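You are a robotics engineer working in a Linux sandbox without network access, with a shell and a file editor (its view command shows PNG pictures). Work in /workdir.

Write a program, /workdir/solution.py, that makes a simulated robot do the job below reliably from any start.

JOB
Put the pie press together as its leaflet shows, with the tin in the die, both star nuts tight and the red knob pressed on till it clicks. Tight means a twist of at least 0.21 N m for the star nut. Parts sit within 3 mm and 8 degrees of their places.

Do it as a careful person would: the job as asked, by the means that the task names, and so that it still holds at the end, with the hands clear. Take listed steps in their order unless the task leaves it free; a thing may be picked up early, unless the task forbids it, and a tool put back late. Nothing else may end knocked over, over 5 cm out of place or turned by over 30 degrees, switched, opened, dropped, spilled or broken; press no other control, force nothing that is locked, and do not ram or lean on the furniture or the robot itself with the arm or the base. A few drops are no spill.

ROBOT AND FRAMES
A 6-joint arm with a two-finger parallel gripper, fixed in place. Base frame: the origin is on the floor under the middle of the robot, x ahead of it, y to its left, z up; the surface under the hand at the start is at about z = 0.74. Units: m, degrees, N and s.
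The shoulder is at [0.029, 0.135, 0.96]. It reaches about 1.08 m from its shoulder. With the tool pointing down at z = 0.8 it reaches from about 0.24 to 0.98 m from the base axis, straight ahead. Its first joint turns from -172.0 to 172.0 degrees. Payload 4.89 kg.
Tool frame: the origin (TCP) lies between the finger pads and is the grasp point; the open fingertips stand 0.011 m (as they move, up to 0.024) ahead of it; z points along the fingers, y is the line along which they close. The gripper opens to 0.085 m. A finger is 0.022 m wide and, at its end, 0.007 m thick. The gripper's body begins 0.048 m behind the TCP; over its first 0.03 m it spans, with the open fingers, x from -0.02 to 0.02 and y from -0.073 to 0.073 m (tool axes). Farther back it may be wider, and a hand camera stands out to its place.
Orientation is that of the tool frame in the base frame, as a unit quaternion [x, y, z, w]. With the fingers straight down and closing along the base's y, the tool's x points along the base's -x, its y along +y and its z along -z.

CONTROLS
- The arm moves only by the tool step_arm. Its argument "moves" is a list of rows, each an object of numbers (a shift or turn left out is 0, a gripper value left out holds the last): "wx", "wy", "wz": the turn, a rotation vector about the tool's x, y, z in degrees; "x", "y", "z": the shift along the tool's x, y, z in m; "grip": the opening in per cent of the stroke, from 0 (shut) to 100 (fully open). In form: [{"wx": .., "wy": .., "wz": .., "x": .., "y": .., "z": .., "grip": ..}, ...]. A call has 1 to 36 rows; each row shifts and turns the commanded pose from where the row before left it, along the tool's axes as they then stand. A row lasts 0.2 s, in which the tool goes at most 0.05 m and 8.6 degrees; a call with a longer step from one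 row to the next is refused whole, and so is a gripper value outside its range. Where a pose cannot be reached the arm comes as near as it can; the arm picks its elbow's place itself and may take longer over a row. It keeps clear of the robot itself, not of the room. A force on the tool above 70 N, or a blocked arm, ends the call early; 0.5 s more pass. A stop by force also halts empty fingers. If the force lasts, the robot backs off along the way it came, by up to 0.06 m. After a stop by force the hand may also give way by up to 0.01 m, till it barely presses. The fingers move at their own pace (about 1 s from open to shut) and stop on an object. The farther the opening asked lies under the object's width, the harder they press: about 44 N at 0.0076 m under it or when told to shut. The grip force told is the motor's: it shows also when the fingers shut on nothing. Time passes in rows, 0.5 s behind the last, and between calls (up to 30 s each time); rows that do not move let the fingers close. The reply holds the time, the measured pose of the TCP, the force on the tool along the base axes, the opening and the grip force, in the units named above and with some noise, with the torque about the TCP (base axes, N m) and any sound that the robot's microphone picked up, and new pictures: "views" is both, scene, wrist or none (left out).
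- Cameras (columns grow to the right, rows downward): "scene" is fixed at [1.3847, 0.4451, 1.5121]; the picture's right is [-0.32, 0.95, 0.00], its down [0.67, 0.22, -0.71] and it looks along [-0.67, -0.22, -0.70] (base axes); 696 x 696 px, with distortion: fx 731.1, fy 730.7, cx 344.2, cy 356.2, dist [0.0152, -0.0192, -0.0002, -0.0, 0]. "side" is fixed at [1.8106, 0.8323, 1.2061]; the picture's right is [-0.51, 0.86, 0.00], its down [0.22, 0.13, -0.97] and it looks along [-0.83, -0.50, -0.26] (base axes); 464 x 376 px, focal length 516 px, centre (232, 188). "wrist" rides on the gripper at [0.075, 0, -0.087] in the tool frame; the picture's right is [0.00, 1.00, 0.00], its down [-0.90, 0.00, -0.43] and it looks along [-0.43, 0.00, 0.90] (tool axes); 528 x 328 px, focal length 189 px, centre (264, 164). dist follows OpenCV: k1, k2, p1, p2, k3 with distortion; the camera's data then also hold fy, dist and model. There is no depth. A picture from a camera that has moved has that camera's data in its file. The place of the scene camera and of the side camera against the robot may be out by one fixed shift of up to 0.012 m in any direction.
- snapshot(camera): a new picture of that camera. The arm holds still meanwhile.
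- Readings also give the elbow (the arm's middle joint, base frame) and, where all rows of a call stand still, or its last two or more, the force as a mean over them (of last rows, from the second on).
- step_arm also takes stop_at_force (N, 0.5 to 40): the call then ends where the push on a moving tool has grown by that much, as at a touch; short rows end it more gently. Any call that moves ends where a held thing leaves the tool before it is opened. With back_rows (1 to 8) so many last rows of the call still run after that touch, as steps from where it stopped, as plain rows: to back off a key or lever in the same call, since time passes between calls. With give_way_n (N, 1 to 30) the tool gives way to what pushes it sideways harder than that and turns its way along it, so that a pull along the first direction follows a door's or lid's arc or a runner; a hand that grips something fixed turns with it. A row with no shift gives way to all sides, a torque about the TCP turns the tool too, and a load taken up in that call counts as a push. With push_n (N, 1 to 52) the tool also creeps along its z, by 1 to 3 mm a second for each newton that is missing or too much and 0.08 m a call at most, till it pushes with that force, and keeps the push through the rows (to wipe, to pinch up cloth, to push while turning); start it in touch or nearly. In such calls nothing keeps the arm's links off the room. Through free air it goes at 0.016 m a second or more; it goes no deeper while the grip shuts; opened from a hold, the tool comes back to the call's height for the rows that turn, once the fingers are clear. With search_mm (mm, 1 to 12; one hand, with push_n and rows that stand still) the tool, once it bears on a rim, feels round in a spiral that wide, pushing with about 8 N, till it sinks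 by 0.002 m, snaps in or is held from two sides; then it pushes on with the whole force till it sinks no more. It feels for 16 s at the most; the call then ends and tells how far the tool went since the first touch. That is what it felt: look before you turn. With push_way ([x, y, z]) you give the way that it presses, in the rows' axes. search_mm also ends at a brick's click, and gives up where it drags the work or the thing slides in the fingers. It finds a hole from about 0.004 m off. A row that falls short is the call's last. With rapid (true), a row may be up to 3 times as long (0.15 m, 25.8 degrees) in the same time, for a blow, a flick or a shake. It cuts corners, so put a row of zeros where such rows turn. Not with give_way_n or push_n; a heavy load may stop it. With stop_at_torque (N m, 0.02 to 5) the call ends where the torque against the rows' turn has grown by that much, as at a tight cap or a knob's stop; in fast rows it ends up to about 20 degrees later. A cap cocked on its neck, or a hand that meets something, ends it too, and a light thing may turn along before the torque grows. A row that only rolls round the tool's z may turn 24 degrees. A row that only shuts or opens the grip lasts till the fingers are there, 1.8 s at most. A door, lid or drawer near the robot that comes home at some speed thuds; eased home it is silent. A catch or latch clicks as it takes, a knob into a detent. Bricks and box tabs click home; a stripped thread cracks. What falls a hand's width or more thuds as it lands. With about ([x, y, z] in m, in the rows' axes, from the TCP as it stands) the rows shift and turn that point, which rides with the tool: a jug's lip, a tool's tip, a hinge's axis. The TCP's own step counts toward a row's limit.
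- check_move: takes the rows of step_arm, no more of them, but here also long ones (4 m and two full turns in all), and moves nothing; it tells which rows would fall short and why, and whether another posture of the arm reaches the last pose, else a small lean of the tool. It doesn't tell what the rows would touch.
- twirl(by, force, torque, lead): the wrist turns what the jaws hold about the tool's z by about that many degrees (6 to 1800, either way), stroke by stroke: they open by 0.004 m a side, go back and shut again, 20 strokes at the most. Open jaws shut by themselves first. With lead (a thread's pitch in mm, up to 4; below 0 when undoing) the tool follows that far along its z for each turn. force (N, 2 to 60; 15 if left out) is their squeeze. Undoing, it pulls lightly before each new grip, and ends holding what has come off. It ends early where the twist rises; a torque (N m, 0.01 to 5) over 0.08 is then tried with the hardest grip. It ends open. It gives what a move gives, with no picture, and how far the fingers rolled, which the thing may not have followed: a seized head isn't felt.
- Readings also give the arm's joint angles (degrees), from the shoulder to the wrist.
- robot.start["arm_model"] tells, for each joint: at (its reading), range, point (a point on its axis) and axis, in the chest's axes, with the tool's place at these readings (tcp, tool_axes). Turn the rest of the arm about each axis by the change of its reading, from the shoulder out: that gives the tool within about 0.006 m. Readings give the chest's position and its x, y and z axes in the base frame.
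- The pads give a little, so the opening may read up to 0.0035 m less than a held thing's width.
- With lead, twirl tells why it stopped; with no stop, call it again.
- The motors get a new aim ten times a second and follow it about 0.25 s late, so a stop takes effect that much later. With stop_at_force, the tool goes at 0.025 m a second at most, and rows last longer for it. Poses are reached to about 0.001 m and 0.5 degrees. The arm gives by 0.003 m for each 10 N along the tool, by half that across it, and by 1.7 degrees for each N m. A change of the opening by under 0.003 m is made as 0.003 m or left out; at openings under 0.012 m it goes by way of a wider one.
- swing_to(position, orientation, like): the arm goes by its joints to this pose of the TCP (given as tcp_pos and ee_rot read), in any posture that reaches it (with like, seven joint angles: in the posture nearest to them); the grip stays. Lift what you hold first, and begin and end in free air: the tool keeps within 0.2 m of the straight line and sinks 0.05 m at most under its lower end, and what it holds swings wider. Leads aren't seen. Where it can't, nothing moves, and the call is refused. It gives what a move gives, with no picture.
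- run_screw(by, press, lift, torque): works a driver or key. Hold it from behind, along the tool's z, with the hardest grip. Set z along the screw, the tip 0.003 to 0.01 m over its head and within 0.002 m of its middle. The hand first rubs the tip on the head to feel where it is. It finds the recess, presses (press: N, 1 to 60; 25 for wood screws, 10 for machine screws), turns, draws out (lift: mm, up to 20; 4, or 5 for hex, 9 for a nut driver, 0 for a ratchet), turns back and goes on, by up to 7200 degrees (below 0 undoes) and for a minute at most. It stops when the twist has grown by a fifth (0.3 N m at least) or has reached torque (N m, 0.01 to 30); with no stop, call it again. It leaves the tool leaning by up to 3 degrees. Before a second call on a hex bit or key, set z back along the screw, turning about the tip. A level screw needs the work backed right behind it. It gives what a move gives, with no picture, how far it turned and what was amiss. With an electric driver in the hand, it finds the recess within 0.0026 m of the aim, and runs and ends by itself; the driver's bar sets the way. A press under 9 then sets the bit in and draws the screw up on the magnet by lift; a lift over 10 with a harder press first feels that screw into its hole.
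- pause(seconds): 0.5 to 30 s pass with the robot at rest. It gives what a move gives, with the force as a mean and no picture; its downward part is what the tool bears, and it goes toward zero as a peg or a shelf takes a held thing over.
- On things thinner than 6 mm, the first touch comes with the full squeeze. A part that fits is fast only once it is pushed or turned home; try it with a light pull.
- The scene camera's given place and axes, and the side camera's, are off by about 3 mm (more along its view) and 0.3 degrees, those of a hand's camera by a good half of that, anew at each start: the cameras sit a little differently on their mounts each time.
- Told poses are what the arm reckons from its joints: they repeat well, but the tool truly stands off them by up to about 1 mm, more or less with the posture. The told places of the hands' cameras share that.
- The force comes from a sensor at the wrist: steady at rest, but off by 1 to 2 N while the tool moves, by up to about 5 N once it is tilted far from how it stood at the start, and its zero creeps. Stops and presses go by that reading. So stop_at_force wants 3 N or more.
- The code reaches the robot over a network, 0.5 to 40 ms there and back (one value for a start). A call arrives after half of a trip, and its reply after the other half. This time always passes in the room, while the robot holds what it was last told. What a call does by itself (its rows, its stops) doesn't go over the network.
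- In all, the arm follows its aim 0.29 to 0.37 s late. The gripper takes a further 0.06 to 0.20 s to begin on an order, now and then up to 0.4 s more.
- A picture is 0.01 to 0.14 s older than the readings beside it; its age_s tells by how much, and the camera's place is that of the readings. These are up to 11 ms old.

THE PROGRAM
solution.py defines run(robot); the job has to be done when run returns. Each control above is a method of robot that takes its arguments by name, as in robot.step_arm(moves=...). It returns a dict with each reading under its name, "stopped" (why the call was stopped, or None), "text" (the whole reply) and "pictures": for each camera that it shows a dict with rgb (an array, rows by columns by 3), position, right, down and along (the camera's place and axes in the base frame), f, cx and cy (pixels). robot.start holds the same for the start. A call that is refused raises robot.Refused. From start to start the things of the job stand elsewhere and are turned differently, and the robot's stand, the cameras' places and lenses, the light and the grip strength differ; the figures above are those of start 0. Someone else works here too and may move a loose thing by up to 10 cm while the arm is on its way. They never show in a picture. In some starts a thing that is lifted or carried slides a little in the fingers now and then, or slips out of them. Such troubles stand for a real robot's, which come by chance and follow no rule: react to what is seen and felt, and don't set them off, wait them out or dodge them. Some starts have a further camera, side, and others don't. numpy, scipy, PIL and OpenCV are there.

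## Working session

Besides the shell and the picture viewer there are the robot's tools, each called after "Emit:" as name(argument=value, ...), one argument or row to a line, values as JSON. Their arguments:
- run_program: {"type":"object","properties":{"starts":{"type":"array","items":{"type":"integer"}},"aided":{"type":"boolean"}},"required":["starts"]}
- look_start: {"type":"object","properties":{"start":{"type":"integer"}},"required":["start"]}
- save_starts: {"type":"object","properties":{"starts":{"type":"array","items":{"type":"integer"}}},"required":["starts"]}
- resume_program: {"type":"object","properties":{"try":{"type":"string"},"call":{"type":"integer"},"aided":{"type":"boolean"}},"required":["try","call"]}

Start 0 reads:
clock: 0.0
tcp_pos: [0.5064, 0.2393, 0.9915]
ee_rot: [-0.001, 1.0, 0.0, 0.0]
ft_force: [0.0, 0.0, 0.0]
moment: [0.0, 0.0, 0.0]
grip_width: 0.0853
grip_force: 0.0
joint angles: [12.8, 3.6, 0.0, 109.0, 112.5, 90.0, 12.7]
elbow: [0.0848, 0.0131, 1.3839]
chest position: [-0.0001, -0.0, 0.96]
chest axes: [[1.0, 0.0, 0.0], [0.0, 1.0, 0.0], [0.0, 0.0, 1.0]]
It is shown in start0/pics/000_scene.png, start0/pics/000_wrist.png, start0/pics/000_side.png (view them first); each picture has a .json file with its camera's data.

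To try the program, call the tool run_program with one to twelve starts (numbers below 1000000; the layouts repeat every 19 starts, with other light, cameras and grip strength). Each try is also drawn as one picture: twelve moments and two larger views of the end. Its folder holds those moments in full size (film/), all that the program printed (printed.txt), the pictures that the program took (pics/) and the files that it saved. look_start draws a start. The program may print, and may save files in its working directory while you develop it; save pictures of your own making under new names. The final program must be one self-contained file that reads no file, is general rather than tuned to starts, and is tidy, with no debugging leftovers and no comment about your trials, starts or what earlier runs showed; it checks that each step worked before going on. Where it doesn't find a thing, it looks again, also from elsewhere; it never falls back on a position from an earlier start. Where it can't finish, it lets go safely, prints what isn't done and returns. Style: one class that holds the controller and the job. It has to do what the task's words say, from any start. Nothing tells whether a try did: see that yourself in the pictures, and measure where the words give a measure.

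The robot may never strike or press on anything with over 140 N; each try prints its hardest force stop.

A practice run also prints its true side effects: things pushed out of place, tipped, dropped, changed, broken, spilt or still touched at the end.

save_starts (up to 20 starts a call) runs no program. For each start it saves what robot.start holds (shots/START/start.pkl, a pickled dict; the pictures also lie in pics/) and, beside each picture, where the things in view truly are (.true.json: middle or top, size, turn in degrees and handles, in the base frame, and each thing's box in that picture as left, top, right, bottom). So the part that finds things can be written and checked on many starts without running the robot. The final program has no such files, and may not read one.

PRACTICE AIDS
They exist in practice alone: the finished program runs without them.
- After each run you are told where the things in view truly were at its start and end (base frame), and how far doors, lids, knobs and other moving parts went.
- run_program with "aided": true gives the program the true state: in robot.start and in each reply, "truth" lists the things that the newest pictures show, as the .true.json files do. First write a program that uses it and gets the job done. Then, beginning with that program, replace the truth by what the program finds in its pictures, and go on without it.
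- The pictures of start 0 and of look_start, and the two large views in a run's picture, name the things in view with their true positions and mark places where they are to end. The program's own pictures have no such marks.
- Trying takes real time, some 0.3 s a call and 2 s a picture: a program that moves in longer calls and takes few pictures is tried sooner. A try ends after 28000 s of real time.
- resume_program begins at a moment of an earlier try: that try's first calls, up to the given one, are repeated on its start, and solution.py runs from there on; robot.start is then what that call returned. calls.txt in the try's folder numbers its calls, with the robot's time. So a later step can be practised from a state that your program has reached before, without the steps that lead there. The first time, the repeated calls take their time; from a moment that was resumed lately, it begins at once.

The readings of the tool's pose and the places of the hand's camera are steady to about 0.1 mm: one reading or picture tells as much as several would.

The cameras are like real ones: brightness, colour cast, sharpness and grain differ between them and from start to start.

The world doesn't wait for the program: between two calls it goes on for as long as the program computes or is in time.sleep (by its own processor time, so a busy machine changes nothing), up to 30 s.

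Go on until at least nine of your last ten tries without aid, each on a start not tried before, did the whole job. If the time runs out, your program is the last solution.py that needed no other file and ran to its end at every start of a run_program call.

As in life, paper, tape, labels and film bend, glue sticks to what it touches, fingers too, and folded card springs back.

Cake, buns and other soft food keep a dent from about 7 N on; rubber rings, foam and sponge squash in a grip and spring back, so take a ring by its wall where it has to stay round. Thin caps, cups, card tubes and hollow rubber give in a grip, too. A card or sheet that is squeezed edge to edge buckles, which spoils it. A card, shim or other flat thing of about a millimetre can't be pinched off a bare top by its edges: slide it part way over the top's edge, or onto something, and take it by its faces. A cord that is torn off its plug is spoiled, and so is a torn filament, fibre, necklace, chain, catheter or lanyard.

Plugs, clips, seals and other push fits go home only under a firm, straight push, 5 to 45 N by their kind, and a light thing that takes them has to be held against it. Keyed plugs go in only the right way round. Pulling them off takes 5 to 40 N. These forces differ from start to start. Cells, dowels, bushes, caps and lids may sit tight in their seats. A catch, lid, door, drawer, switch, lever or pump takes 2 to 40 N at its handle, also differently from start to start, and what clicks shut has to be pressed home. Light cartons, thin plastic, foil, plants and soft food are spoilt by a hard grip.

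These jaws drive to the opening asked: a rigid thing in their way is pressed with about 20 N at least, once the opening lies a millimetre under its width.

```bash
cd /workdir; ls -laR . | head -50; cat start0/pics/*.json; nproc; free -g; python3 -V
```

```text
.:
total 16
drwxr-xr-x  4 agent agent 4096 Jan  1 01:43 .
drwxr-xr-x 22 root  root  4096 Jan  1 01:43 ..
drwxr-xr-x  2 agent agent 4096 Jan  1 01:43 pics
drwxr-xr-x  3 agent agent 4096 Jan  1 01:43 start0

./pics:
total 8
drwxr-xr-x 2 agent agent 4096 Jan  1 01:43 .
drwxr-xr-x 4 agent agent 4096 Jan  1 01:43 ..

./start0:
total 12
drwxr-xr-x 3 agent agent 4096 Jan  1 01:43 .
drwxr-xr-x 4 agent agent 4096 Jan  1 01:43 ..
drwxr-xr-x 2 agent agent 4096 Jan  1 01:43 pics

./start0/pics:
total 1240
drwxr-xr-x 2 agent agent   4096 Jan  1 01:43 .
drwxr-xr-x 3 agent agent   4096 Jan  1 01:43 ..
-rw-r--r-- 1 agent agent    275 Jan  1  1970 000_scene.json
-rw-r--r-- 1 agent agent 700154 Jan  1  1970 000_scene.png
-rw-r--r-- 1 agent agent    197 Jan  1  1970 000_side.json
-rw-r--r-- 1 agent agent 301921 Jan  1  1970 000_side.png
-rw-r--r-- 1 agent agent    194 Jan  1  1970 000_wrist.json
-rw-r--r-- 1 agent agent 241746 Jan  1  1970 000_wrist.png
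{"position": [1.3847, 0.4451, 1.5121], "right": [-0.3161, 0.9487, 0.0], "down": [0.6684, 0.2227, -0.7097], "along": [-0.6733, -0.2243, -0.7045], "f": 731.1, "cx": 344.2, "cy": 356.2, "fy": 730.7, "dist": [0.0152, -0.0192, -0.0002, -0.0, 0], "model": "radial", "age_s": 0.092}{"position": [1.8106, 0.8323, 1.2061], "right": [-0.5149, 0.8572, 0.0], "down": [0.2242, 0.1347, -0.9652], "along": [-0.8274, -0.497, -0.2616], "f": 516.5, "cx": 232.0, "cy": 188.0, "age_s": 0.105}{"position": [0.4306, 0.2386, 1.0794], "right": [-0.002, 1.0, 0.0003], "down": [0.9025, 0.0017, 0.4307], "along": [0.4307, 0.0011, -0.9025], "f": 189.3, "cx": 264.0, "cy": 164.0, "age_s": 0.097}2
               total        used        free      shared  buff/cache   available
Mem:               3           0           3           0           0           3
Swap:              0           0           0
Python 3.13.15
```

View /workdir/start0/pics/000_scene.png

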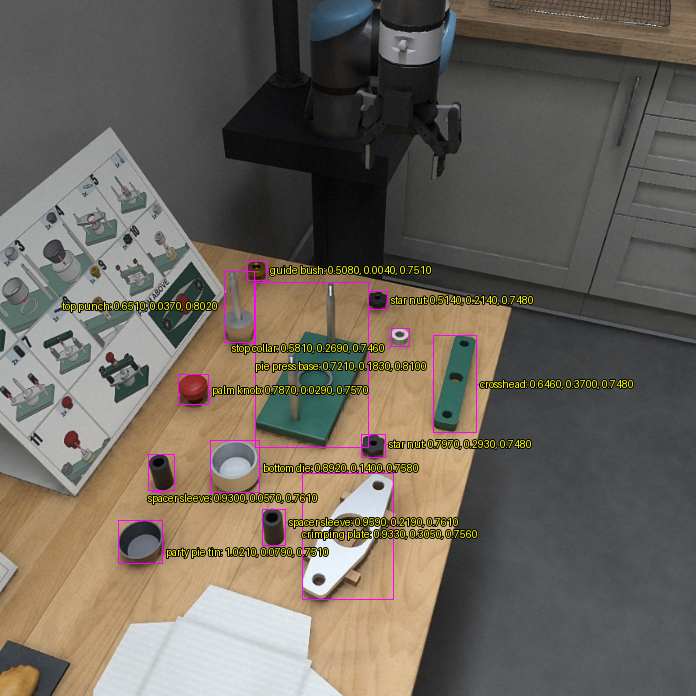

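View /workdir/start0/pics/000_wrist.png

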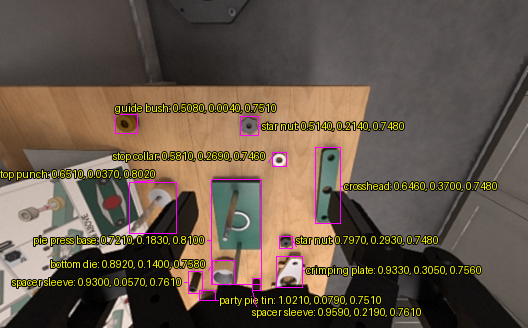

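View /workdir/start0/pics/000_side.png

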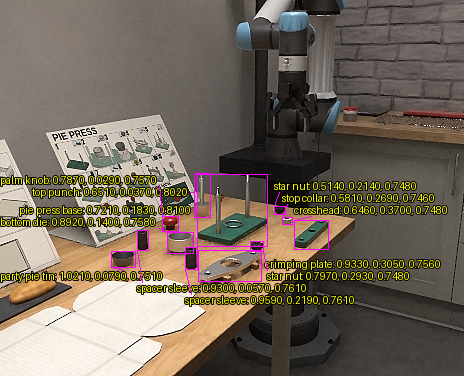

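Emit:
save_starts(
  starts=[0,1,2,3,4,5,6,7,8,9,10,11,12,13,14,15,16,17,18],
)

```text
shots/0: start.pkl, pics/000_scene.true.json, pics/000_wrist.true.json, pics/000_side.true.json
shots/1: start.pkl, pics/000_scene.true.json, pics/000_wrist.true.json, pics/000_side.true.json
shots/2: start.pkl, pics/000_scene.true.json, pics/000_wrist.true.json, pics/000_side.true.json
shots/3: start.pkl, pics/000_scene.true.json, pics/000_wrist.true.json, pics/000_side.true.json
shots/4: start.pkl, pics/000_scene.true.json, pics/000_wrist.true.json, pics/000_side.true.json
shots/5: start.pkl, pics/000_scene.true.json, pics/000_wrist.true.json, pics/000_side.true.json
shots/6: start.pkl, pics/000_scene.true.json, pics/000_wrist.true.json, pics/000_side.true.json
shots/7: start.pkl, pics/000_scene.true.json, pics/000_wrist.true.json, pics/000_side.true.json
shots/8: start.pkl, pics/000_scene.true.json, pics/000_wrist.true.json, pics/000_side.true.json
shots/9: start.pkl, pics/000_scene.true.json, pics/000_wrist.true.json, pics/000_side.true.json
shots/10: start.pkl, pics/000_scene.true.json, pics/000_wrist.true.json, pics/000_side.true.json
shots/11: start.pkl, pics/000_scene.true.json, pics/000_wrist.true.json, pics/000_side.true.json
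shots/12: start.pkl, pics/000_scene.true.json, pics/000_wrist.true.json, pics/000_side.true.json
shots/13: start.pkl, pics/000_scene.true.json, pics/000_wrist.true.json, pics/000_side.true.json
shots/14: start.pkl, pics/000_scene.true.json, pics/000_wrist.true.json, pics/000_side.true.json
shots/15: start.pkl, pics/000_scene.true.json, pics/000_wrist.true.json, pics/000_side.true.json
shots/16: start.pkl, pics/000_scene.true.json, pics/000_wrist.true.json, pics/000_side.true.json
shots/17: start.pkl, pics/000_scene.true.json, pics/000_wrist.true.json, pics/000_side.true.json
shots/18: start.pkl, pics/000_scene.true.json, pics/000_wrist.true.json, pics/000_side.true.json
```

```bash
cd /workdir; ls shots/0 shots/0/pics; python3 -c "
import json,pickle
d=json.load(open('shots/0/pics/000_scene.true.json'))
print(json.dumps(d,indent=0)[:100])
for t in (d if isinstance(d,list) else d.get('things',d)): print(t)
s=pickle.load(open('shots/0/start.pkl','rb'))
for k,v in s.items():
    if k!='pictures': print(k,':',v)
for k,v in s['pictures'].items(): print(k,{a:(b if a!='rgb' else b.shape) for a,b in v.items()})
"; pip list 2>/dev/null
```

```text
shots/0:
pics
start.pkl

shots/0/pics:
000_scene.json
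000_scene.png
000_scene.true.json
000_side.json
000_side.png
000_side.true.json
000_wrist.json
000_wrist.png
000_wrist.true.json
{
"time_s": 0.0,
"things": [
{
"name": "pie press base",
"centre": [
0.721,
0.183,
0.81
],
"size": [
{'name': 'pie press base', 'centre': [0.721, 0.183, 0.81], 'size': [0.19, 0.1, 0.14], 'yaw': 180.0, 'tilt': 0, 'foot_top_z': [0.74, 0.88], 'box': [255, 282, 368, 447]}
{'name': 'bottom die', 'centre': [0.892, 0.14, 0.758], 'size': [0.06, 0.06, 0.036], 'yaw': 63.0, 'tilt': 0, 'foot_top_z': [0.74, 0.776], 'box': [210, 440, 259, 492]}
{'name': 'party pie tin', 'centre': [1.021, 0.079, 0.751], 'size': [0.051, 0.051, 0.021], 'yaw': -23.0, 'tilt': 0, 'foot_top_z': [0.74, 0.761], 'box': [118, 520, 162, 563]}
{'name': 'crimping plate', 'centre': [0.933, 0.305, 0.756], 'size': [0.176, 0.058, 0.008], 'yaw': 169.0, 'tilt': 0, 'foot_top_z': [0.752, 0.76], 'box': [302, 473, 393, 599]}
{'name': 'top punch', 'centre': [0.651, 0.037, 0.802], 'size': [0.043, 0.043, 0.124], 'yaw': -112.0, 'tilt': 0, 'foot_top_z': [0.74, 0.864], 'box': [224, 271, 254, 342]}
{'name': 'crosshead', 'centre': [0.646, 0.37, 0.748], 'size': [0.176, 0.032, 0.016], 'yaw': -177.0, 'tilt': 0, 'foot_top_z': [0.74, 0.756], 'box': [433, 335, 476, 432]}
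{'name': 'guide bush', 'centre': [0.508, 0.004, 0.751], 'size': [0.03, 0.029, 0.022], 'yaw': 119.0, 'tilt': 0, 'foot_top_z': [0.74, 0.762], 'box': [247, 261, 266, 280]}
{'name': 'stop collar', 'centre': [0.581, 0.269, 0.746], 'size': [0.026, 0.025, 0.012], 'yaw': -45.0, 'tilt': 0, 'foot_top_z': [0.74, 0.752], 'box': [391, 328, 409, 346]}
{'name': 'spacer sleeve', 'centre': [0.93, 0.057, 0.761], 'size': [0.024, 0.023, 0.043], 'yaw': 63.0, 'tilt': 0, 'foot_top_z': [0.74, 0.783], 'box': [148, 454, 174, 490]}
{'name': 'spacer sleeve', 'centre': [0.959, 0.219, 0.761], 'size': [0.024, 0.023, 0.043], 'yaw': -143.0, 'tilt': 0, 'foot_top_z': [0.74, 0.783], 'box': [262, 509, 285, 545]}
{'name': 'star nut', 'centre': [0.797, 0.293, 0.748], 'size': [0.032, 0.032, 0.016], 'yaw': 10.0, 'tilt': 0, 'foot_top_z': [0.74, 0.756], 'box': [361, 434, 385, 457]}
{'name': 'star nut', 'centre': [0.514, 0.214, 0.748], 'size': [0.032, 0.032, 0.016], 'yaw': 7.0, 'tilt': 0, 'foot_top_z': [0.74, 0.756], 'box': [368, 291, 387, 309]}
{'name': 'palm knob', 'centre': [0.787, 0.029, 0.757], 'size': [0.04, 0.04, 0.035], 'yaw': -135.0, 'tilt': 0, 'foot_top_z': [0.74, 0.775], 'box': [178, 374, 208, 404]}
stopped : None
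text : clock: 0.0
tcp_pos: [0.5064, 0.2393, 0.9915]
ee_rot: [-0.001, 1.0, 0.0, 0.0]
ft_force: [0.0, 0.0, 0.0]
moment: [0.0, 0.0, 0.0]
grip_width: 0.0853
grip_force: 0.0
joint angles: [12.8, 3.6, 0.0, 109.0, 112.5, 90.0, 12.7]
elbow: [0.0848, 0.0131, 1.3839]
chest position: [-0.0001, -0.0, 0.96]
chest axes: [[1.0, 0.0, 0.0], [0.0, 1.0, 0.0], [0.0, 0.0, 1.0]]
clock : 0.0
tcp_pos : [0.5064, 0.2393, 0.9915]
ee_rot : [-0.001, 1.0, 0.0, 0.0]
ft_force : [0.0, 0.0, 0.0]
moment : [0.0, 0.0, 0.0]
grip_width : 0.0853
grip_force : 0.0
joint angles : [12.8, 3.6, 0.0, 109.0, 112.5, 90.0, 12.7]
elbow : [0.0848, 0.0131, 1.3839]
chest position : [-0.0001, -0.0, 0.96]
chest axes : [[1.0, 0.0, 0.0], [0.0, 1.0, 0.0], [0.0, 0.0, 1.0]]
arm_model : {'at': [12.84, 3.61, 0.0, 108.97, 112.53, 90.02, 12.74], 'range': [[-170.0, 170.0], [-95.0, 112.0], [0.0, 0.0], [2.0, 164.0], [-66.0, 273.0], [-170.0, 170.0], [-175.0, 175.0]], 'point': [[0.06, 0.0, 0.0], [0.0293, 0.1345, 0.0], [0.0293, 0.1345, 0.0], [0.0846, 0.0128, 0.4242], [0.4375, 0.0932, 0.2736], [0.4092, 0.2171, 0.2736], [0.5067, 0.2392, 0.1736]], 'axis': [[0.0, 0.0, 1.0], [-0.2223, 0.975, 0.0], [0.0, 0.0, 0.0], [-0.2223, 0.975, 0.0], [0.2223, -0.975, 0.0], [-0.975, -0.2223, 0.0008], [-0.0007, -0.0005, -1.0]], 'slides': [False, False, False, False, False, False, False], 'tcp': [0.5066, 0.2392, 0.0315], 'tool_axes': [[-1.0, -0.0018, 0.0007], [-0.0018, 1.0, -0.0005], [-0.0007, -0.0005, -1.0]]}
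scene {'position': array([1.3847, 0.4451, 1.5121]), 'right': array([-0.3161,  0.9487,  0.    ]), 'down': array([ 0.6684,  0.2227, -0.7097]), 'along': array([-0.6733, -0.2243, -0.7045]), 'f': 731.1, 'cx': 344.2, 'cy': 356.2, 'fy': 730.7, 'dist': array([ 0.0152, -0.0192, -0.0002, -0.    ,  0.    ]), 'model': 'radial', 'age_s': 0.092, 'rgb': (696, 696, 3)}
wrist {'position': array([0.4306, 0.2386, 1.0794]), 'right': array([-2.e-03,  1.e+00,  3.e-04]), 'down': array([0.9025, 0.0017, 0.4307]), 'along': array([ 0.4307,  0.0011, -0.9025]), 'f': 189.3, 'cx': 264.0, 'cy': 164.0, 'age_s': 0.097, 'rgb': (328, 528, 3)}
side {'position': array([1.8106, 0.8323, 1.2061]), 'right': array([-0.5149,  0.8572,  0.    ]), 'down': array([ 0.2242,  0.1347, -0.9652]), 'along': array([-0.8274, -0.497 , -0.2616]), 'f': 516.5, 'cx': 232.0, 'cy': 188.0, 'age_s': 0.105, 'rgb': (376, 464, 3)}
```

```bash
cd /workdir; mkdir -p v; python3 -c "
import json,pickle,cv2,numpy as np
ims=[];ws=[]
for i in range(19):
    s=pickle.load(open(f'shots/{i}/start.pkl','rb'))
    print(i,s['tcp_pos'],s['ee_rot'],list(s['pictures']),s['pictures']['scene']['position'],s['pictures']['scene']['rgb'].shape,s['pictures']['wrist']['f'],s['pictures']['wrist']['rgb'].shape, s['chest position'])
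    im=s['pictures']['scene']['rgb'][:,:,::-1].copy()
    cv2.putText(im,str(i),(10,30),0,1,(0,255,255),2)
    ims.append(cv2.resize(im,(696,696)))
ims.append(ims[0]*0)
for k in range(5):
    cv2.imwrite(f'v/sc{k}.png',np.vstack([np.hstack(ims[k*4:k*4+2]),np.hstack(ims[k*4+2:k*4+4])]))
"
```

```text
0 [0.5064, 0.2393, 0.9915] [-0.001, 1.0, 0.0, 0.0] ['scene', 'wrist', 'side'] [1.3847 0.4451 1.5121] (696, 696, 3) 189.3 (328, 528, 3) [-0.0001, -0.0, 0.96]
1 [0.5276, 0.1887, 1.0178] [0.0, 1.0, 0.0, 0.0] ['scene', 'wrist', 'side'] [1.3174 0.4231 1.4608] (696, 696, 3) 189.3 (328, 528, 3) [-0.0002, -0.0001, 0.9599]
2 [0.4034, 0.4357, 1.0079] [-0.001, 1.0, 0.0, 0.001] ['scene', 'wrist', 'side'] [1.2499 0.3929 1.4833] (696, 696, 3) 189.3 (328, 528, 3) [-0.0, 0.0, 0.9601]
3 [0.4623, 0.332, 1.025] [0.0, 1.0, 0.0, -0.001] ['scene', 'wrist', 'side'] [1.2739 0.3682 1.6182] (696, 696, 3) 189.3 (328, 528, 3) [0.0001, 0.0001, 0.96]
4 [0.474, 0.2333, 1.0799] [0.0, 1.0, 0.0, 0.0] ['scene', 'wrist', 'side'] [-0.0808  0.4411  1.336 ] (696, 696, 3) 189.3 (328, 528, 3) [-0.0, 0.0, 0.9599]
5 [0.5535, 0.0874, 1.0352] [0.0, 1.0, 0.0, 0.0] ['scene', 'wrist', 'side'] [1.3039 0.6608 1.3604] (696, 696, 3) 189.3 (328, 528, 3) [0.0, -0.0001, 0.96]
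6 [0.5066, 0.2404, 0.9908] [0.0, 1.0, 0.0, 0.001] ['scene', 'wrist', 'side'] [1.3749 0.7047 1.7977] (696, 696, 3) 189.3 (328, 528, 3) [0.0001, -0.0002, 0.9599]
7 [0.2283, -0.3923, 1.0612] [-0.001, 1.0, -0.002, 0.0] ['scene', 'wrist', 'side'] [ 1.2035 -0.4369  1.408 ] (696, 696, 3) 189.3 (328, 528, 3) [-0.0002, -0.0002, 0.9602]
8 [0.5466, 0.1246, 0.9879] [0.0, 1.0, 0.0, 0.0] ['scene', 'wrist', 'side'] [1.3051 0.4614 1.5412] (696, 696, 3) 189.3 (328, 528, 3) [0.0001, -0.0001, 0.9602]
9 [0.5586, -0.0422, 1.0585] [0.0, 1.0, 0.0, -0.001] ['scene', 'wrist', 'side'] [1.3207 0.5885 1.3788] (696, 696, 3) 189.3 (328, 528, 3) [0.0, 0.0001, 0.9601]
10 [0.3454, 0.2854, 1.0919] [0.0, 1.0, 0.0, 0.0] ['scene', 'wrist', 'side'] [1.2409 0.4134 1.551 ] (696, 696, 3) 189.3 (328, 528, 3) [-0.0002, 0.0, 0.96]
11 [0.5323, -0.0828, 1.0166] [0.0, 1.0, 0.0, 0.0] ['scene', 'wrist', 'side'] [1.2113 0.586  1.4953] (696, 696, 3) 189.3 (328, 528, 3) [-0.0001, -0.0, 0.9599]
12 [0.5997, -0.0035, 1.0296] [0.0, 1.0, 0.0, 0.0] ['scene', 'wrist', 'side'] [0.8752 0.5723 1.3731] (696, 696, 3) 189.3 (328, 528, 3) [0.0001, 0.0, 0.96]
13 [0.5482, -0.1161, 1.0873] [0.0, 1.0, 0.0, -0.001] ['scene', 'wrist', 'side'] [1.3793 0.9152 1.6213] (696, 696, 3) 189.3 (328, 528, 3) [0.0001, -0.0002, 0.96]
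14 [0.4212, 0.3799, 1.0995] [0.001, 1.0, 0.001, 0.0] ['scene', 'wrist', 'side'] [1.5792 0.6743 1.6108] (696, 696, 3) 189.3 (328, 528, 3) [-0.0, -0.0, 0.96]
15 [0.5313, 0.1782, 1.0017] [-0.001, 1.0, 0.0, 0.0] ['scene', 'wrist', 'side'] [1.3448 0.495  1.4507] (696, 696, 3) 189.3 (328, 528, 3) [0.0002, 0.0001, 0.9598]
16 [0.4223, -0.1675, 1.0201] [0.0, 1.0, -0.001, 0.0] ['scene', 'wrist', 'side'] [0.1288 0.5264 1.5457] (696, 696, 3) 189.3 (328, 528, 3) [0.0001, -0.0001, 0.9598]
17 [0.6339, 0.004, 1.0617] [0.0, 1.0, 0.0, 0.0] ['scene', 'wrist', 'side'] [1.4628 0.473  1.3246] (696, 696, 3) 189.3 (328, 528, 3) [0.0, -0.0001, 0.96]
18 [0.5693, -0.2075, 1.0398] [0.0, 1.0, 0.0, 0.0] ['scene', 'wrist', 'side'] [1.2517 0.4433 1.5562] (696, 696, 3) 189.3 (328, 528, 3) [-0.0001, -0.0, 0.96]
```

View /workdir/v/sc0.png

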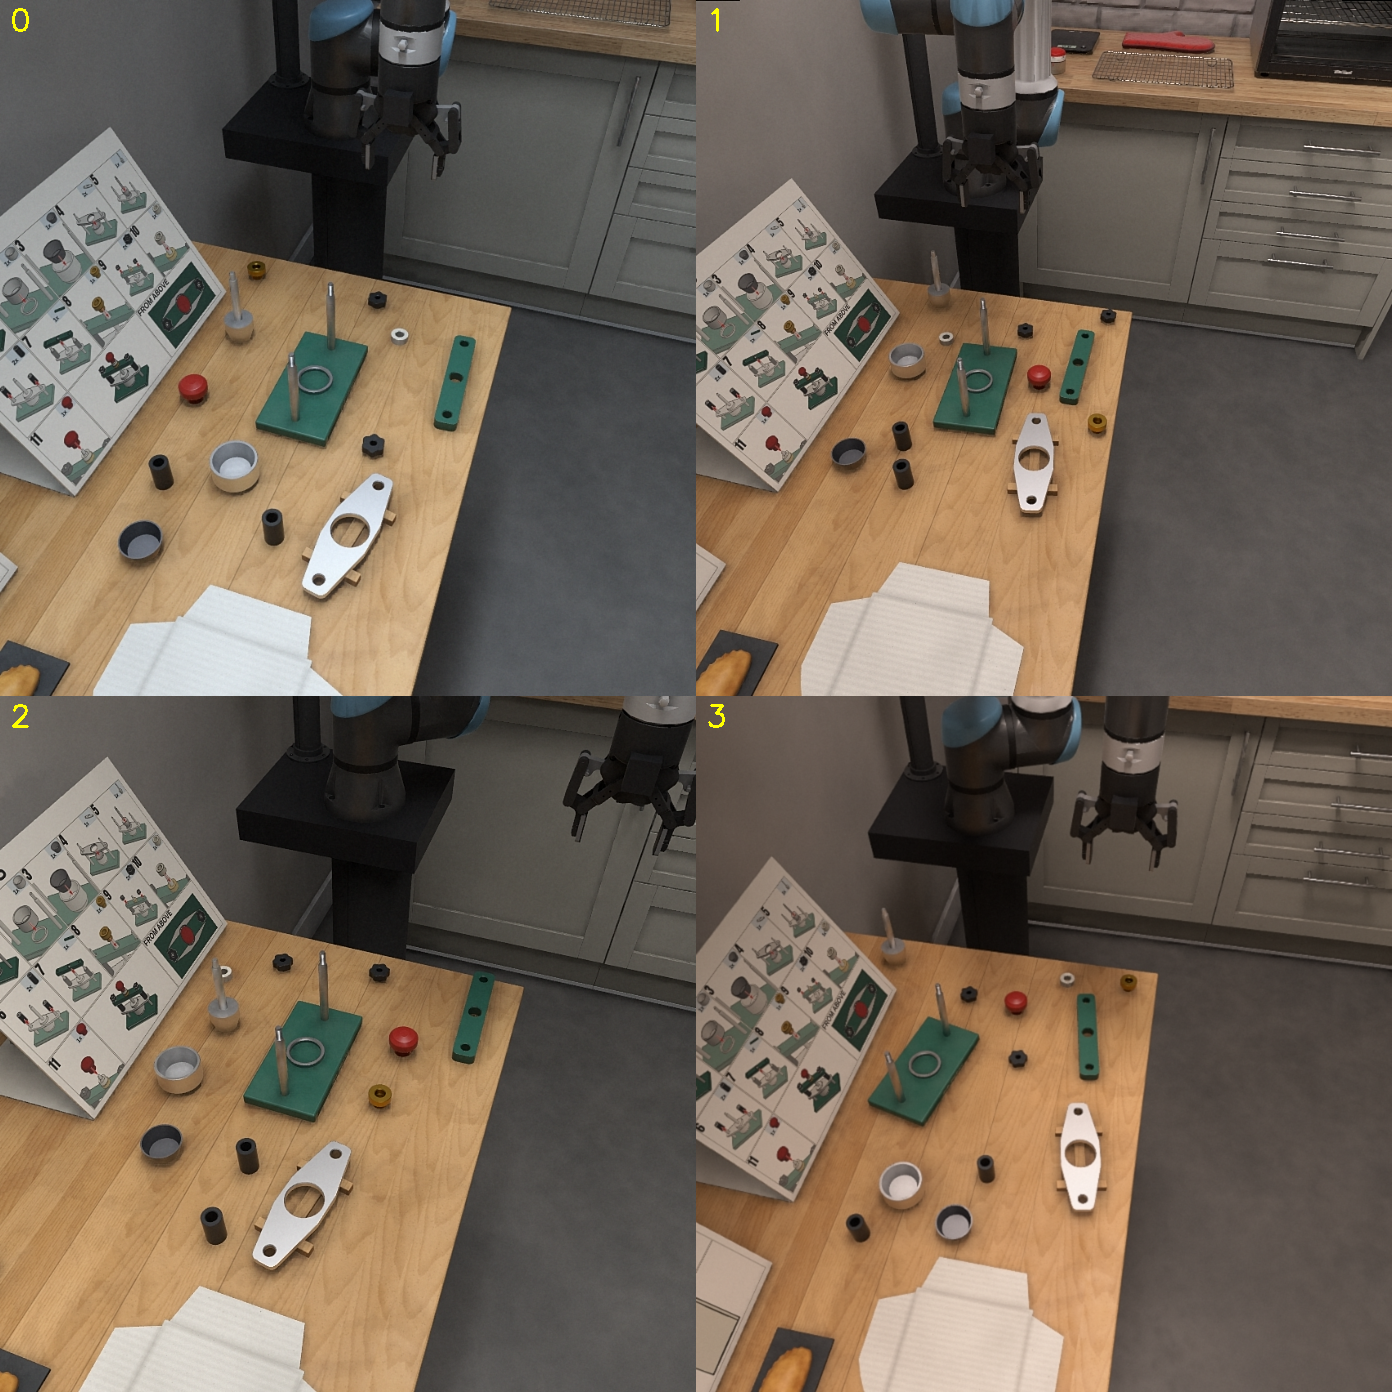

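View /workdir/v/sc1.png

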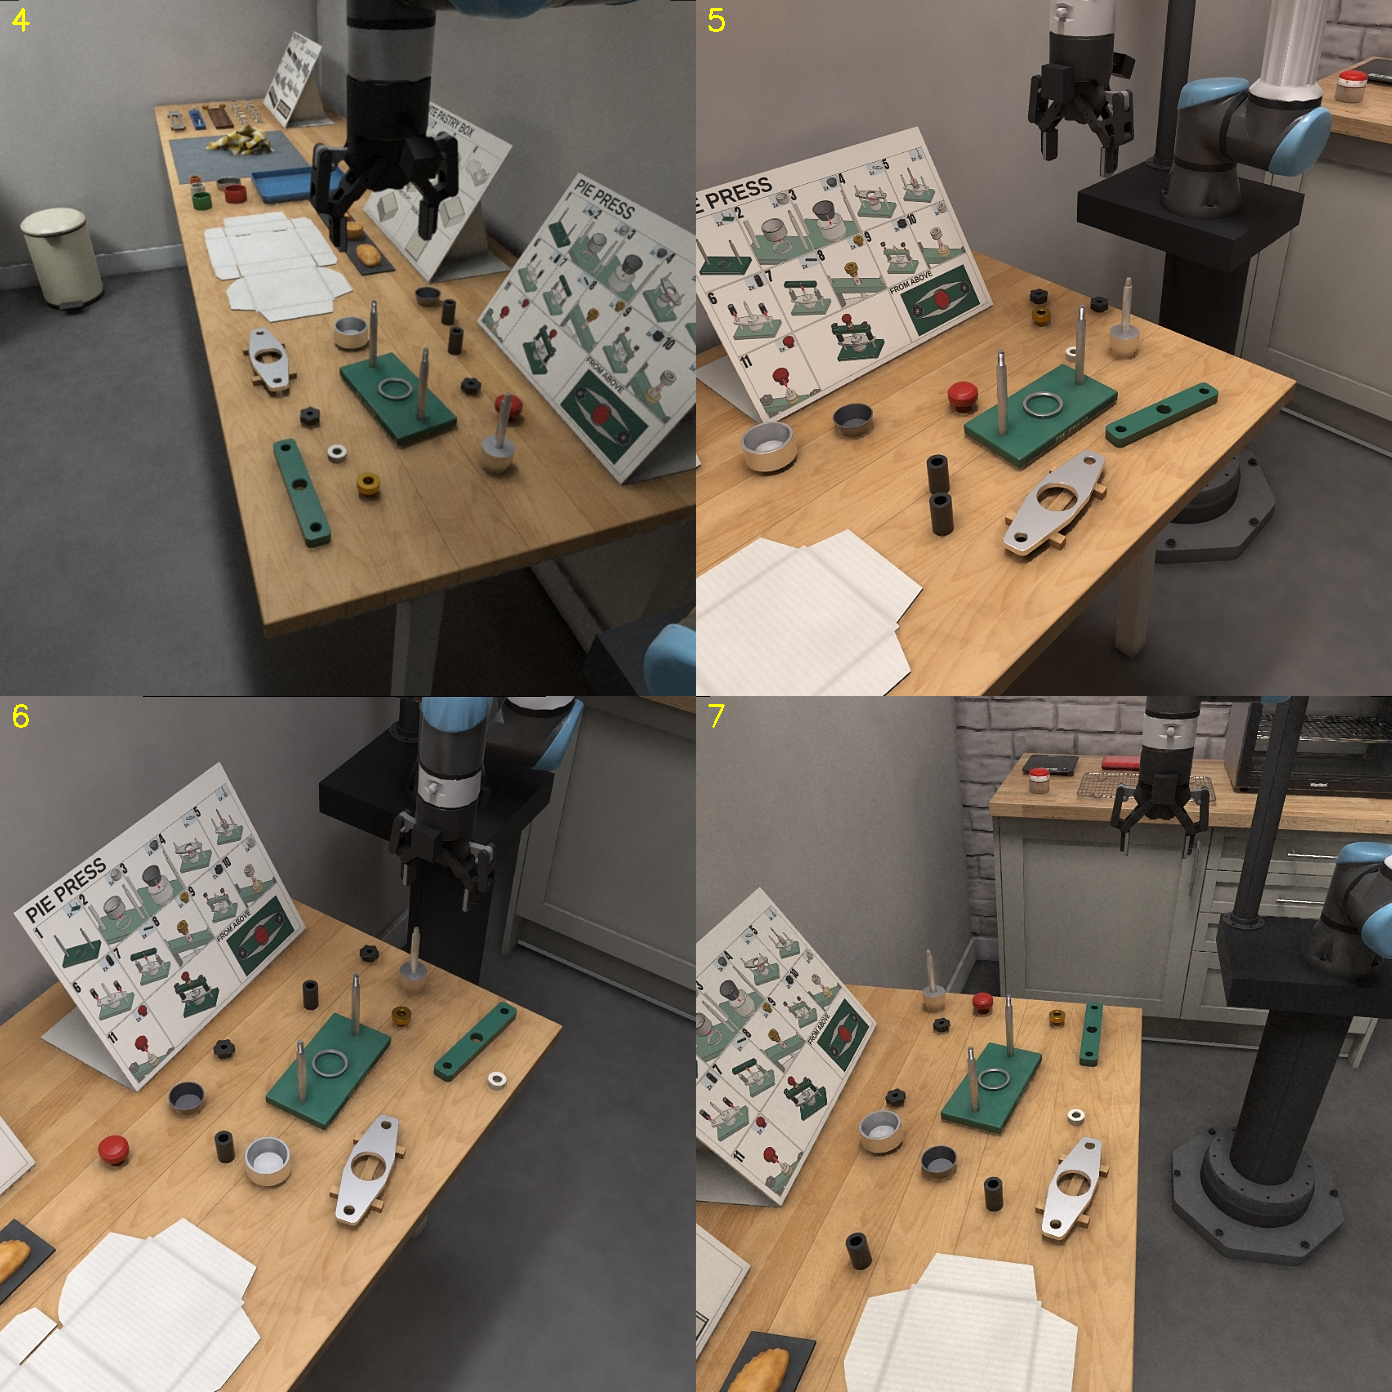

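View /workdir/v/sc3.png

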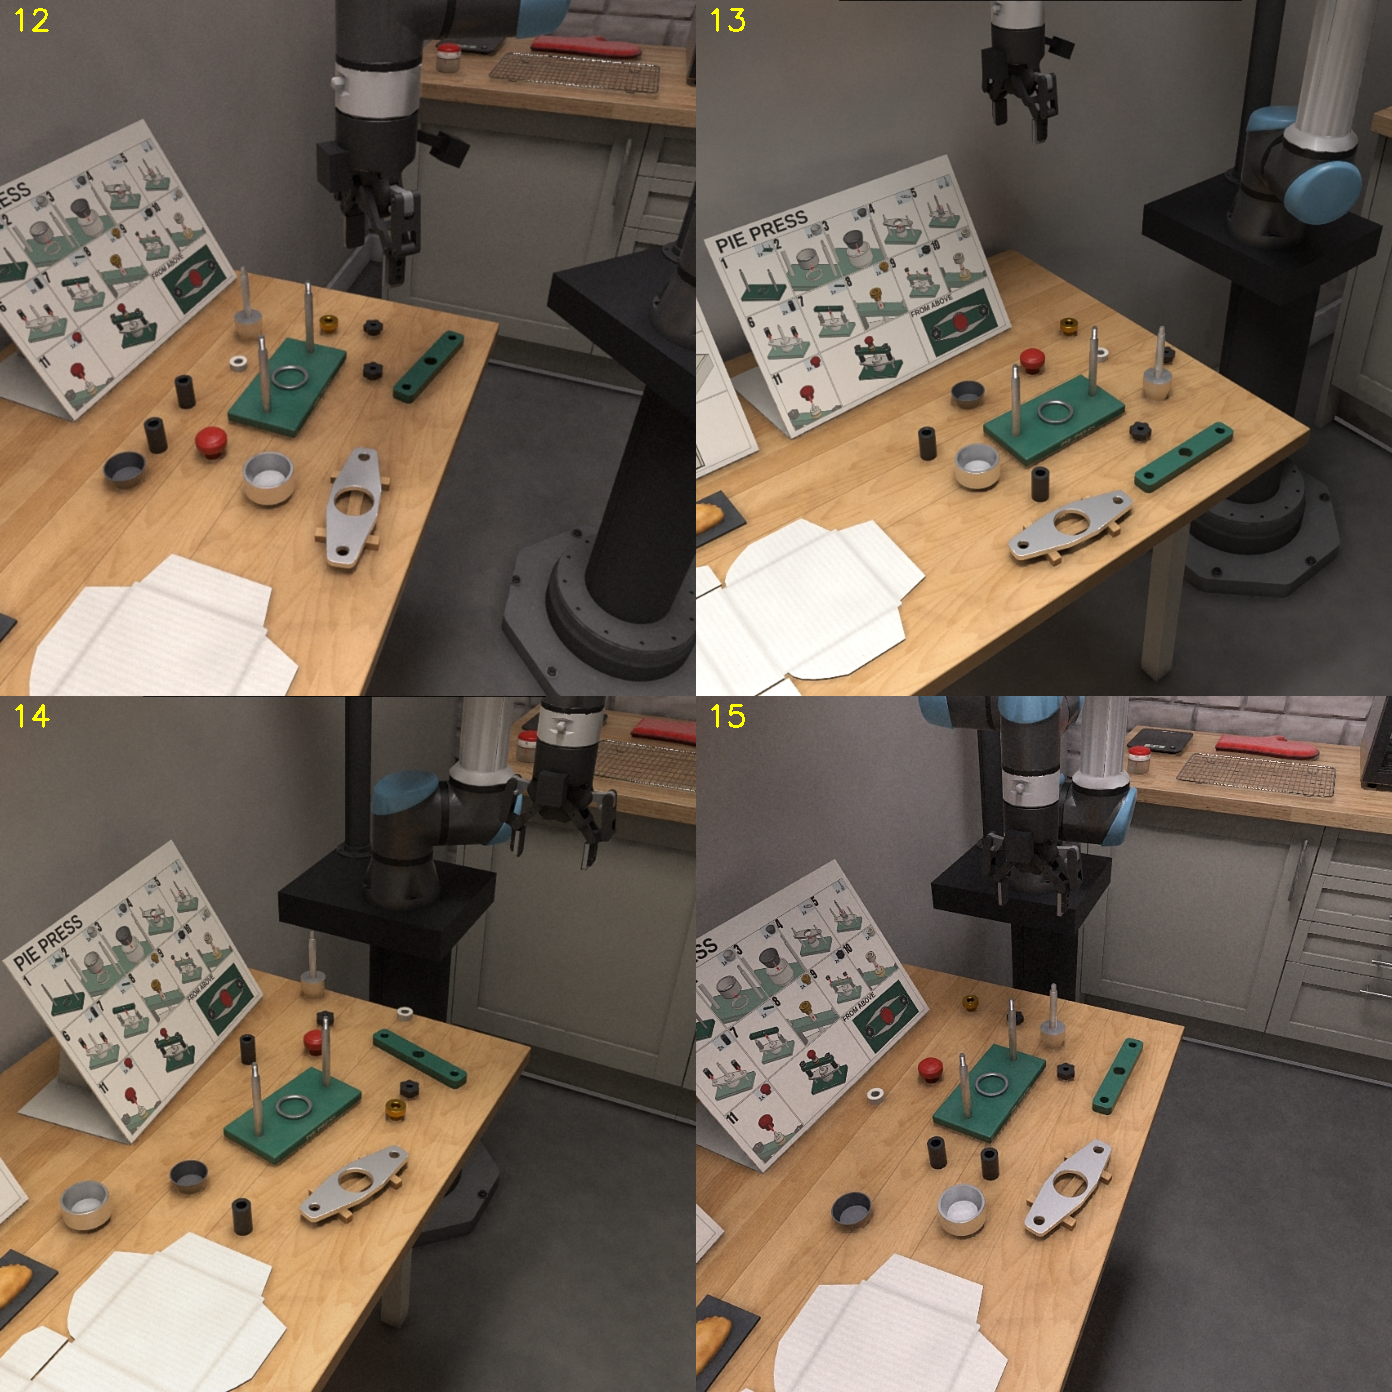

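```bash
cd /workdir; python3 -c "
import json,pickle,cv2,numpy as np
for i in range(19):
    T={}
    for c in ['scene','wrist','side']:
        d=json.load(open(f'shots/{i}/pics/000_{c}.true.json'))
        for t in d['things']: T[(t['name'],tuple(t['centre']))]=t
        if c=='scene': n=len(d['things'])
    print(i,n,len(T),' '.join(f\"{k[0].split()[-1][:5]}({k[1][0]:.2f},{k[1][1]:.2f}\"+(f\",{t['yaw']:.0f},z{t['foot_top_z'][0]})\" if k[0] in('pie press base',) else f\",{t['yaw']:.0f})\" if k[0] in ('crosshead','crimping plate') else ')') for k,t in T.items()))
    sz=[(k[0],tuple(t['size'])) for k,t in T.items()]
    if i==0: S=set(sz)
    else:
        if set(sz)-S: print('   ',set(sz)-S)
"
```

```text
0 13 13 base(0.72,0.18,180,z0.74) die(0.89,0.14) tin(1.02,0.08) plate(0.93,0.30,169) punch(0.65,0.04) cross(0.65,0.37,-177) bush(0.51,0.00) colla(0.58,0.27) sleev(0.93,0.06) sleev(0.96,0.22) nut(0.80,0.29) nut(0.51,0.21) knob(0.79,0.03)
1 15 15 base(0.67,0.18,-177,z0.74) die(0.65,0.05) tin(0.85,0.04) plate(0.80,0.31,-170) punch(0.46,0.04) cross(0.58,0.34,179) bush(0.71,0.39) colla(0.56,0.09) sleev(0.81,0.11) sleev(0.87,0.14) nut(0.44,0.38) nut(0.51,0.23) knob(0.63,0.28) rest(0.80,0.31) leafl(0.71,-0.12)
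    {('plate rest', (0.102, 0.072, 0.012)), ('pie press leaflet', (0.42, 0.193, 0.265))}
2 13 13 base(0.65,0.11,180,z0.74) die(0.74,-0.03) tin(0.85,0.00) plate(0.86,0.20,170) punch(0.62,-0.02) cross(0.49,0.31,-178) bush(0.69,0.23) colla(0.53,-0.07) sleev(0.83,0.11) sleev(0.93,0.11) nut(0.48,0.01) nut(0.45,0.16) knob(0.59,0.23)
3 14 14 base(0.70,0.07,-13,z0.74) die(0.91,0.10) tin(0.94,0.18) plate(0.81,0.34,-168) punch(0.46,-0.07) cross(0.58,0.31,-169) bush(0.45,0.37) colla(0.45,0.26) sleev(0.86,0.21) sleev(0.98,0.06) nut(0.53,0.09) nut(0.65,0.21) knob(0.54,0.18) rest(0.81,0.34)
    {('plate rest', (0.102, 0.072, 0.012))}
4 14 14 base(0.61,0.16,-171,z0.74) die(0.78,0.17) tin(0.87,-0.01) plate(0.76,0.32,-180) punch(0.43,0.08) cross(0.47,0.34,-178) bush(0.44,0.26) colla(0.51,0.28) sleev(0.79,-0.02) sleev(0.70,0.01) nut(0.60,0.29) nut(0.59,0.04) knob(0.52,0.01) rest(0.76,0.32)
    {('plate rest', (0.102, 0.072, 0.012))}
5 15 15 base(0.70,0.16,178,z0.74) die(0.98,-0.04) tin(0.87,-0.01) plate(0.81,0.28,-172) punch(0.50,0.14) cross(0.60,0.28,-15) bush(0.52,-0.00) colla(0.56,0.10) sleev(0.92,0.20) sleev(0.88,0.15) nut(0.47,-0.05) nut(0.42,0.04) knob(0.75,0.06) leafl(0.74,-0.19) rest(0.81,0.28)
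    {('plate rest', (0.102, 0.072, 0.012)), ('pie press leaflet', (0.42, 0.193, 0.265))}
6 15 15 base(0.68,0.19,-175,z0.74) die(0.87,0.22) tin(0.85,0.06) plate(0.80,0.33,-165) punch(0.46,0.19) cross(0.51,0.33,174) bush(0.54,0.21) colla(0.56,0.39) sleev(0.88,0.16) sleev(0.59,0.08) nut(0.45,0.09) nut(0.74,0.04) knob(0.97,0.04) rest(0.80,0.33) leafl(0.67,-0.12)
    {('plate rest', (0.102, 0.072, 0.012)), ('pie press leaflet', (0.42, 0.193, 0.265))}
7 13 13 base(0.48,-0.62,-11,z0.74) die(0.61,-0.76) tin(0.65,-0.66) plate(0.67,-0.47,167) punch(0.26,-0.78) cross(0.31,-0.47,-179) bush(0.28,-0.54) colla(0.53,-0.48) sleev(0.81,-0.71) sleev(0.70,-0.57) nut(0.33,-0.75) nut(0.53,-0.77) knob(0.26,-0.68)
8 15 15 base(0.71,0.18,-177,z0.74) die(1.00,0.01) tin(0.89,0.22) plate(0.80,0.35,-169) punch(0.70,0.02) cross(0.54,0.37,171) bush(0.46,0.09) colla(0.56,0.20) sleev(0.56,0.08) sleev(0.79,0.07) nut(0.44,0.29) nut(0.55,0.01) knob(0.73,0.09) leafl(0.65,-0.14) rest(0.80,0.35)
    {('plate rest', (0.102, 0.072, 0.012)), ('pie press leaflet', (0.42, 0.193, 0.265))}
9 14 14 base(0.63,0.07,-180,z0.74) die(0.80,0.02) tin(0.90,-0.01) plate(0.77,0.24,176) punch(0.48,0.15) cross(0.51,0.24,179) bush(0.56,0.29) colla(0.52,-0.03) sleev(0.78,0.10) sleev(0.91,0.07) nut(0.46,-0.03) nut(0.39,-0.09) knob(0.57,0.17) leafl(0.61,-0.23)
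    {('pie press leaflet', (0.42, 0.193, 0.265))}
10 13 13 base(0.73,0.17,180,z0.74) die(0.88,0.23) tin(1.00,0.12) plate(0.84,0.34,-165) punch(0.65,0.08) cross(0.57,0.36,174) bush(0.57,0.04) colla(0.50,0.19) sleev(0.90,0.13) sleev(0.67,0.30) nut(0.60,0.17) nut(0.71,0.08) knob(0.59,0.26)
11 14 14 base(0.68,0.17,-169,z0.74) die(0.96,0.03) tin(0.90,0.22) plate(0.80,0.32,-175) punch(0.56,0.01) cross(0.59,0.32,176) bush(0.53,0.25) colla(0.50,0.10) sleev(0.91,0.13) sleev(0.84,0.16) nut(0.45,0.26) nut(0.63,0.04) knob(0.71,0.03) leafl(0.66,-0.16)
    {('pie press leaflet', (0.42, 0.193, 0.265))}
12 16 16 base(0.64,-0.17,-135,z0.74) die(0.73,-0.00) tin(0.88,-0.09) plate(0.65,0.07,-124) punch(0.65,-0.33) cross(0.43,-0.14,-147) bush(0.53,-0.29) colla(0.69,-0.25) sleev(0.78,-0.20) sleev(0.84,-0.13) nut(0.47,-0.26) nut(0.52,-0.15) knob(0.78,-0.09) rest(0.65,0.07) flap(0.83,0.10) wing(0.83,0.24)Traceback (most recent call last):
  File "<string>", line 10, in <module>
    sz=[(k[0],tuple(t['size'])) for k,t in T.items()]
                    ~^^^^^^^^
KeyError: 'size'
```

```bash
cd /workdir; python3 -c "
import json,pickle,cv2,numpy as np
for i in range(12,19):
    T={}
    for c in ['scene','wrist','side']:
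        d=json.load(open(f'shots/{i}/pics/000_{c}.true.json'))
        for t in d['things']: T[(t['name'],tuple(t['centre']))]=t
        if c=='scene': n=len(d['things'])
    print(i,n,len(T),' '.join(f\"{k[0].split()[-1][:5]}({k[1][0]:.2f},{k[1][1]:.2f}\"+(f\",{t['yaw']:.0f},z{t['foot_top_z'][0]})\" if k[0] in('pie press base',) else f\",{t['yaw']:.0f})\" if k[0] in ('crosshead','crimping plate') else ')') for k,t in T.items()))
# rectify leaflet
d=json.load(open('shots/6/pics/000_scene.true.json'))
print([t for t in d['things'] if 'leaf' in t['name'] or 'rest' in t['name']])
s=pickle.load(open('shots/6/start.pkl','rb'));im=s['pictures']['scene']['rgb'][:,:,::-1]
H=cv2.getPerspectiveTransform(np.float32([[14,217],[219,66],[305,234],[137,393]]),np.float32([[0,0],[1260,0],[1260,900],[0,900]]))
cv2.imwrite('v/leaf.png',cv2.warpPerspective(im,H,(1260,900),flags=cv2.INTER_CUBIC))
"
```

```text
12 16 16 base(0.64,-0.17,-135,z0.74) die(0.73,-0.00) tin(0.88,-0.09) plate(0.65,0.07,-124) punch(0.65,-0.33) cross(0.43,-0.14,-147) bush(0.53,-0.29) colla(0.69,-0.25) sleev(0.78,-0.20) sleev(0.84,-0.13) nut(0.47,-0.26) nut(0.52,-0.15) knob(0.78,-0.09) rest(0.65,0.07) flap(0.83,0.10) wing(0.83,0.24)
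13 14 14 base(0.68,0.12,180,z0.74) die(0.83,0.14) tin(0.75,0.00) plate(0.81,0.30,173) punch(0.52,0.17) cross(0.59,0.30,-180) bush(0.51,-0.04) colla(0.52,0.05) sleev(0.86,0.06) sleev(0.79,0.23) nut(0.60,0.23) nut(0.44,0.12) knob(0.62,0.00) leafl(0.79,-0.19)
14 13 13 base(0.68,0.13,-11,z0.74) die(0.98,-0.01) tin(0.87,0.07) plate(0.78,0.27,161) punch(0.38,-0.02) cross(0.47,0.23,73) bush(0.61,0.25) colla(0.37,0.15) sleev(0.90,0.18) sleev(0.59,-0.01) nut(0.45,0.05) nut(0.55,0.25) knob(0.52,0.07)
15 15 15 base(0.69,0.17,175,z0.74) die(0.91,0.23) tin(0.96,0.10) plate(0.82,0.35,166) punch(0.53,0.21) cross(0.58,0.35,177) bush(0.49,0.04) colla(0.76,0.01) sleev(0.83,0.23) sleev(0.84,0.16) nut(0.50,0.13) nut(0.60,0.26) knob(0.69,0.06) leafl(0.73,-0.14) rest(0.82,0.35)
16 14 14 base(0.62,0.12,-92,z0.74) die(0.84,0.15) tin(0.76,-0.01) plate(0.72,0.31,-178) punch(0.58,-0.04) cross(0.52,0.29,166) bush(0.73,0.19) colla(0.47,0.08) sleev(0.95,-0.05) sleev(0.76,0.13) nut(0.50,0.19) nut(0.44,-0.02) knob(0.81,0.08) leafl(0.68,-0.19)
17 14 14 base(0.74,0.17,179,z0.74) die(0.97,0.27) tin(0.78,0.06) plate(0.80,0.35,-175) punch(0.69,0.06) cross(0.58,0.25,-93) bush(0.52,0.30) colla(0.52,0.19) sleev(0.83,0.28) sleev(0.95,0.09) nut(0.67,0.28) nut(0.59,0.07) knob(0.90,0.08) leafl(0.81,-0.11)
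18 14 14 base(0.61,0.11,179,z0.74) die(0.87,0.16) tin(0.95,-0.05) plate(0.81,0.30,166) punch(0.79,0.08) cross(0.51,0.29,180) bush(0.53,0.34) colla(0.56,0.20) sleev(0.79,-0.01) sleev(0.74,0.17) nut(0.50,0.23) nut(0.44,0.10) knob(0.47,0.01) leafl(0.64,-0.17)
[{'name': 'plate rest', 'centre': [0.795, 0.33, 0.746], 'size': [0.102, 0.072, 0.012], 'yaw': -165.0, 'tilt': 0, 'foot_top_z': [0.74, 0.752], 'box': [330, 437, 406, 517]}, {'name': 'pie press leaflet', 'centre': [0.666, -0.12, 0.873], 'size': [0.42, 0.193, 0.265], 'yaw': -178.0, 'tilt': 0, 'foot_top_z': [0.74, 1.005], 'box': [12, 65, 306, 397]}]
```

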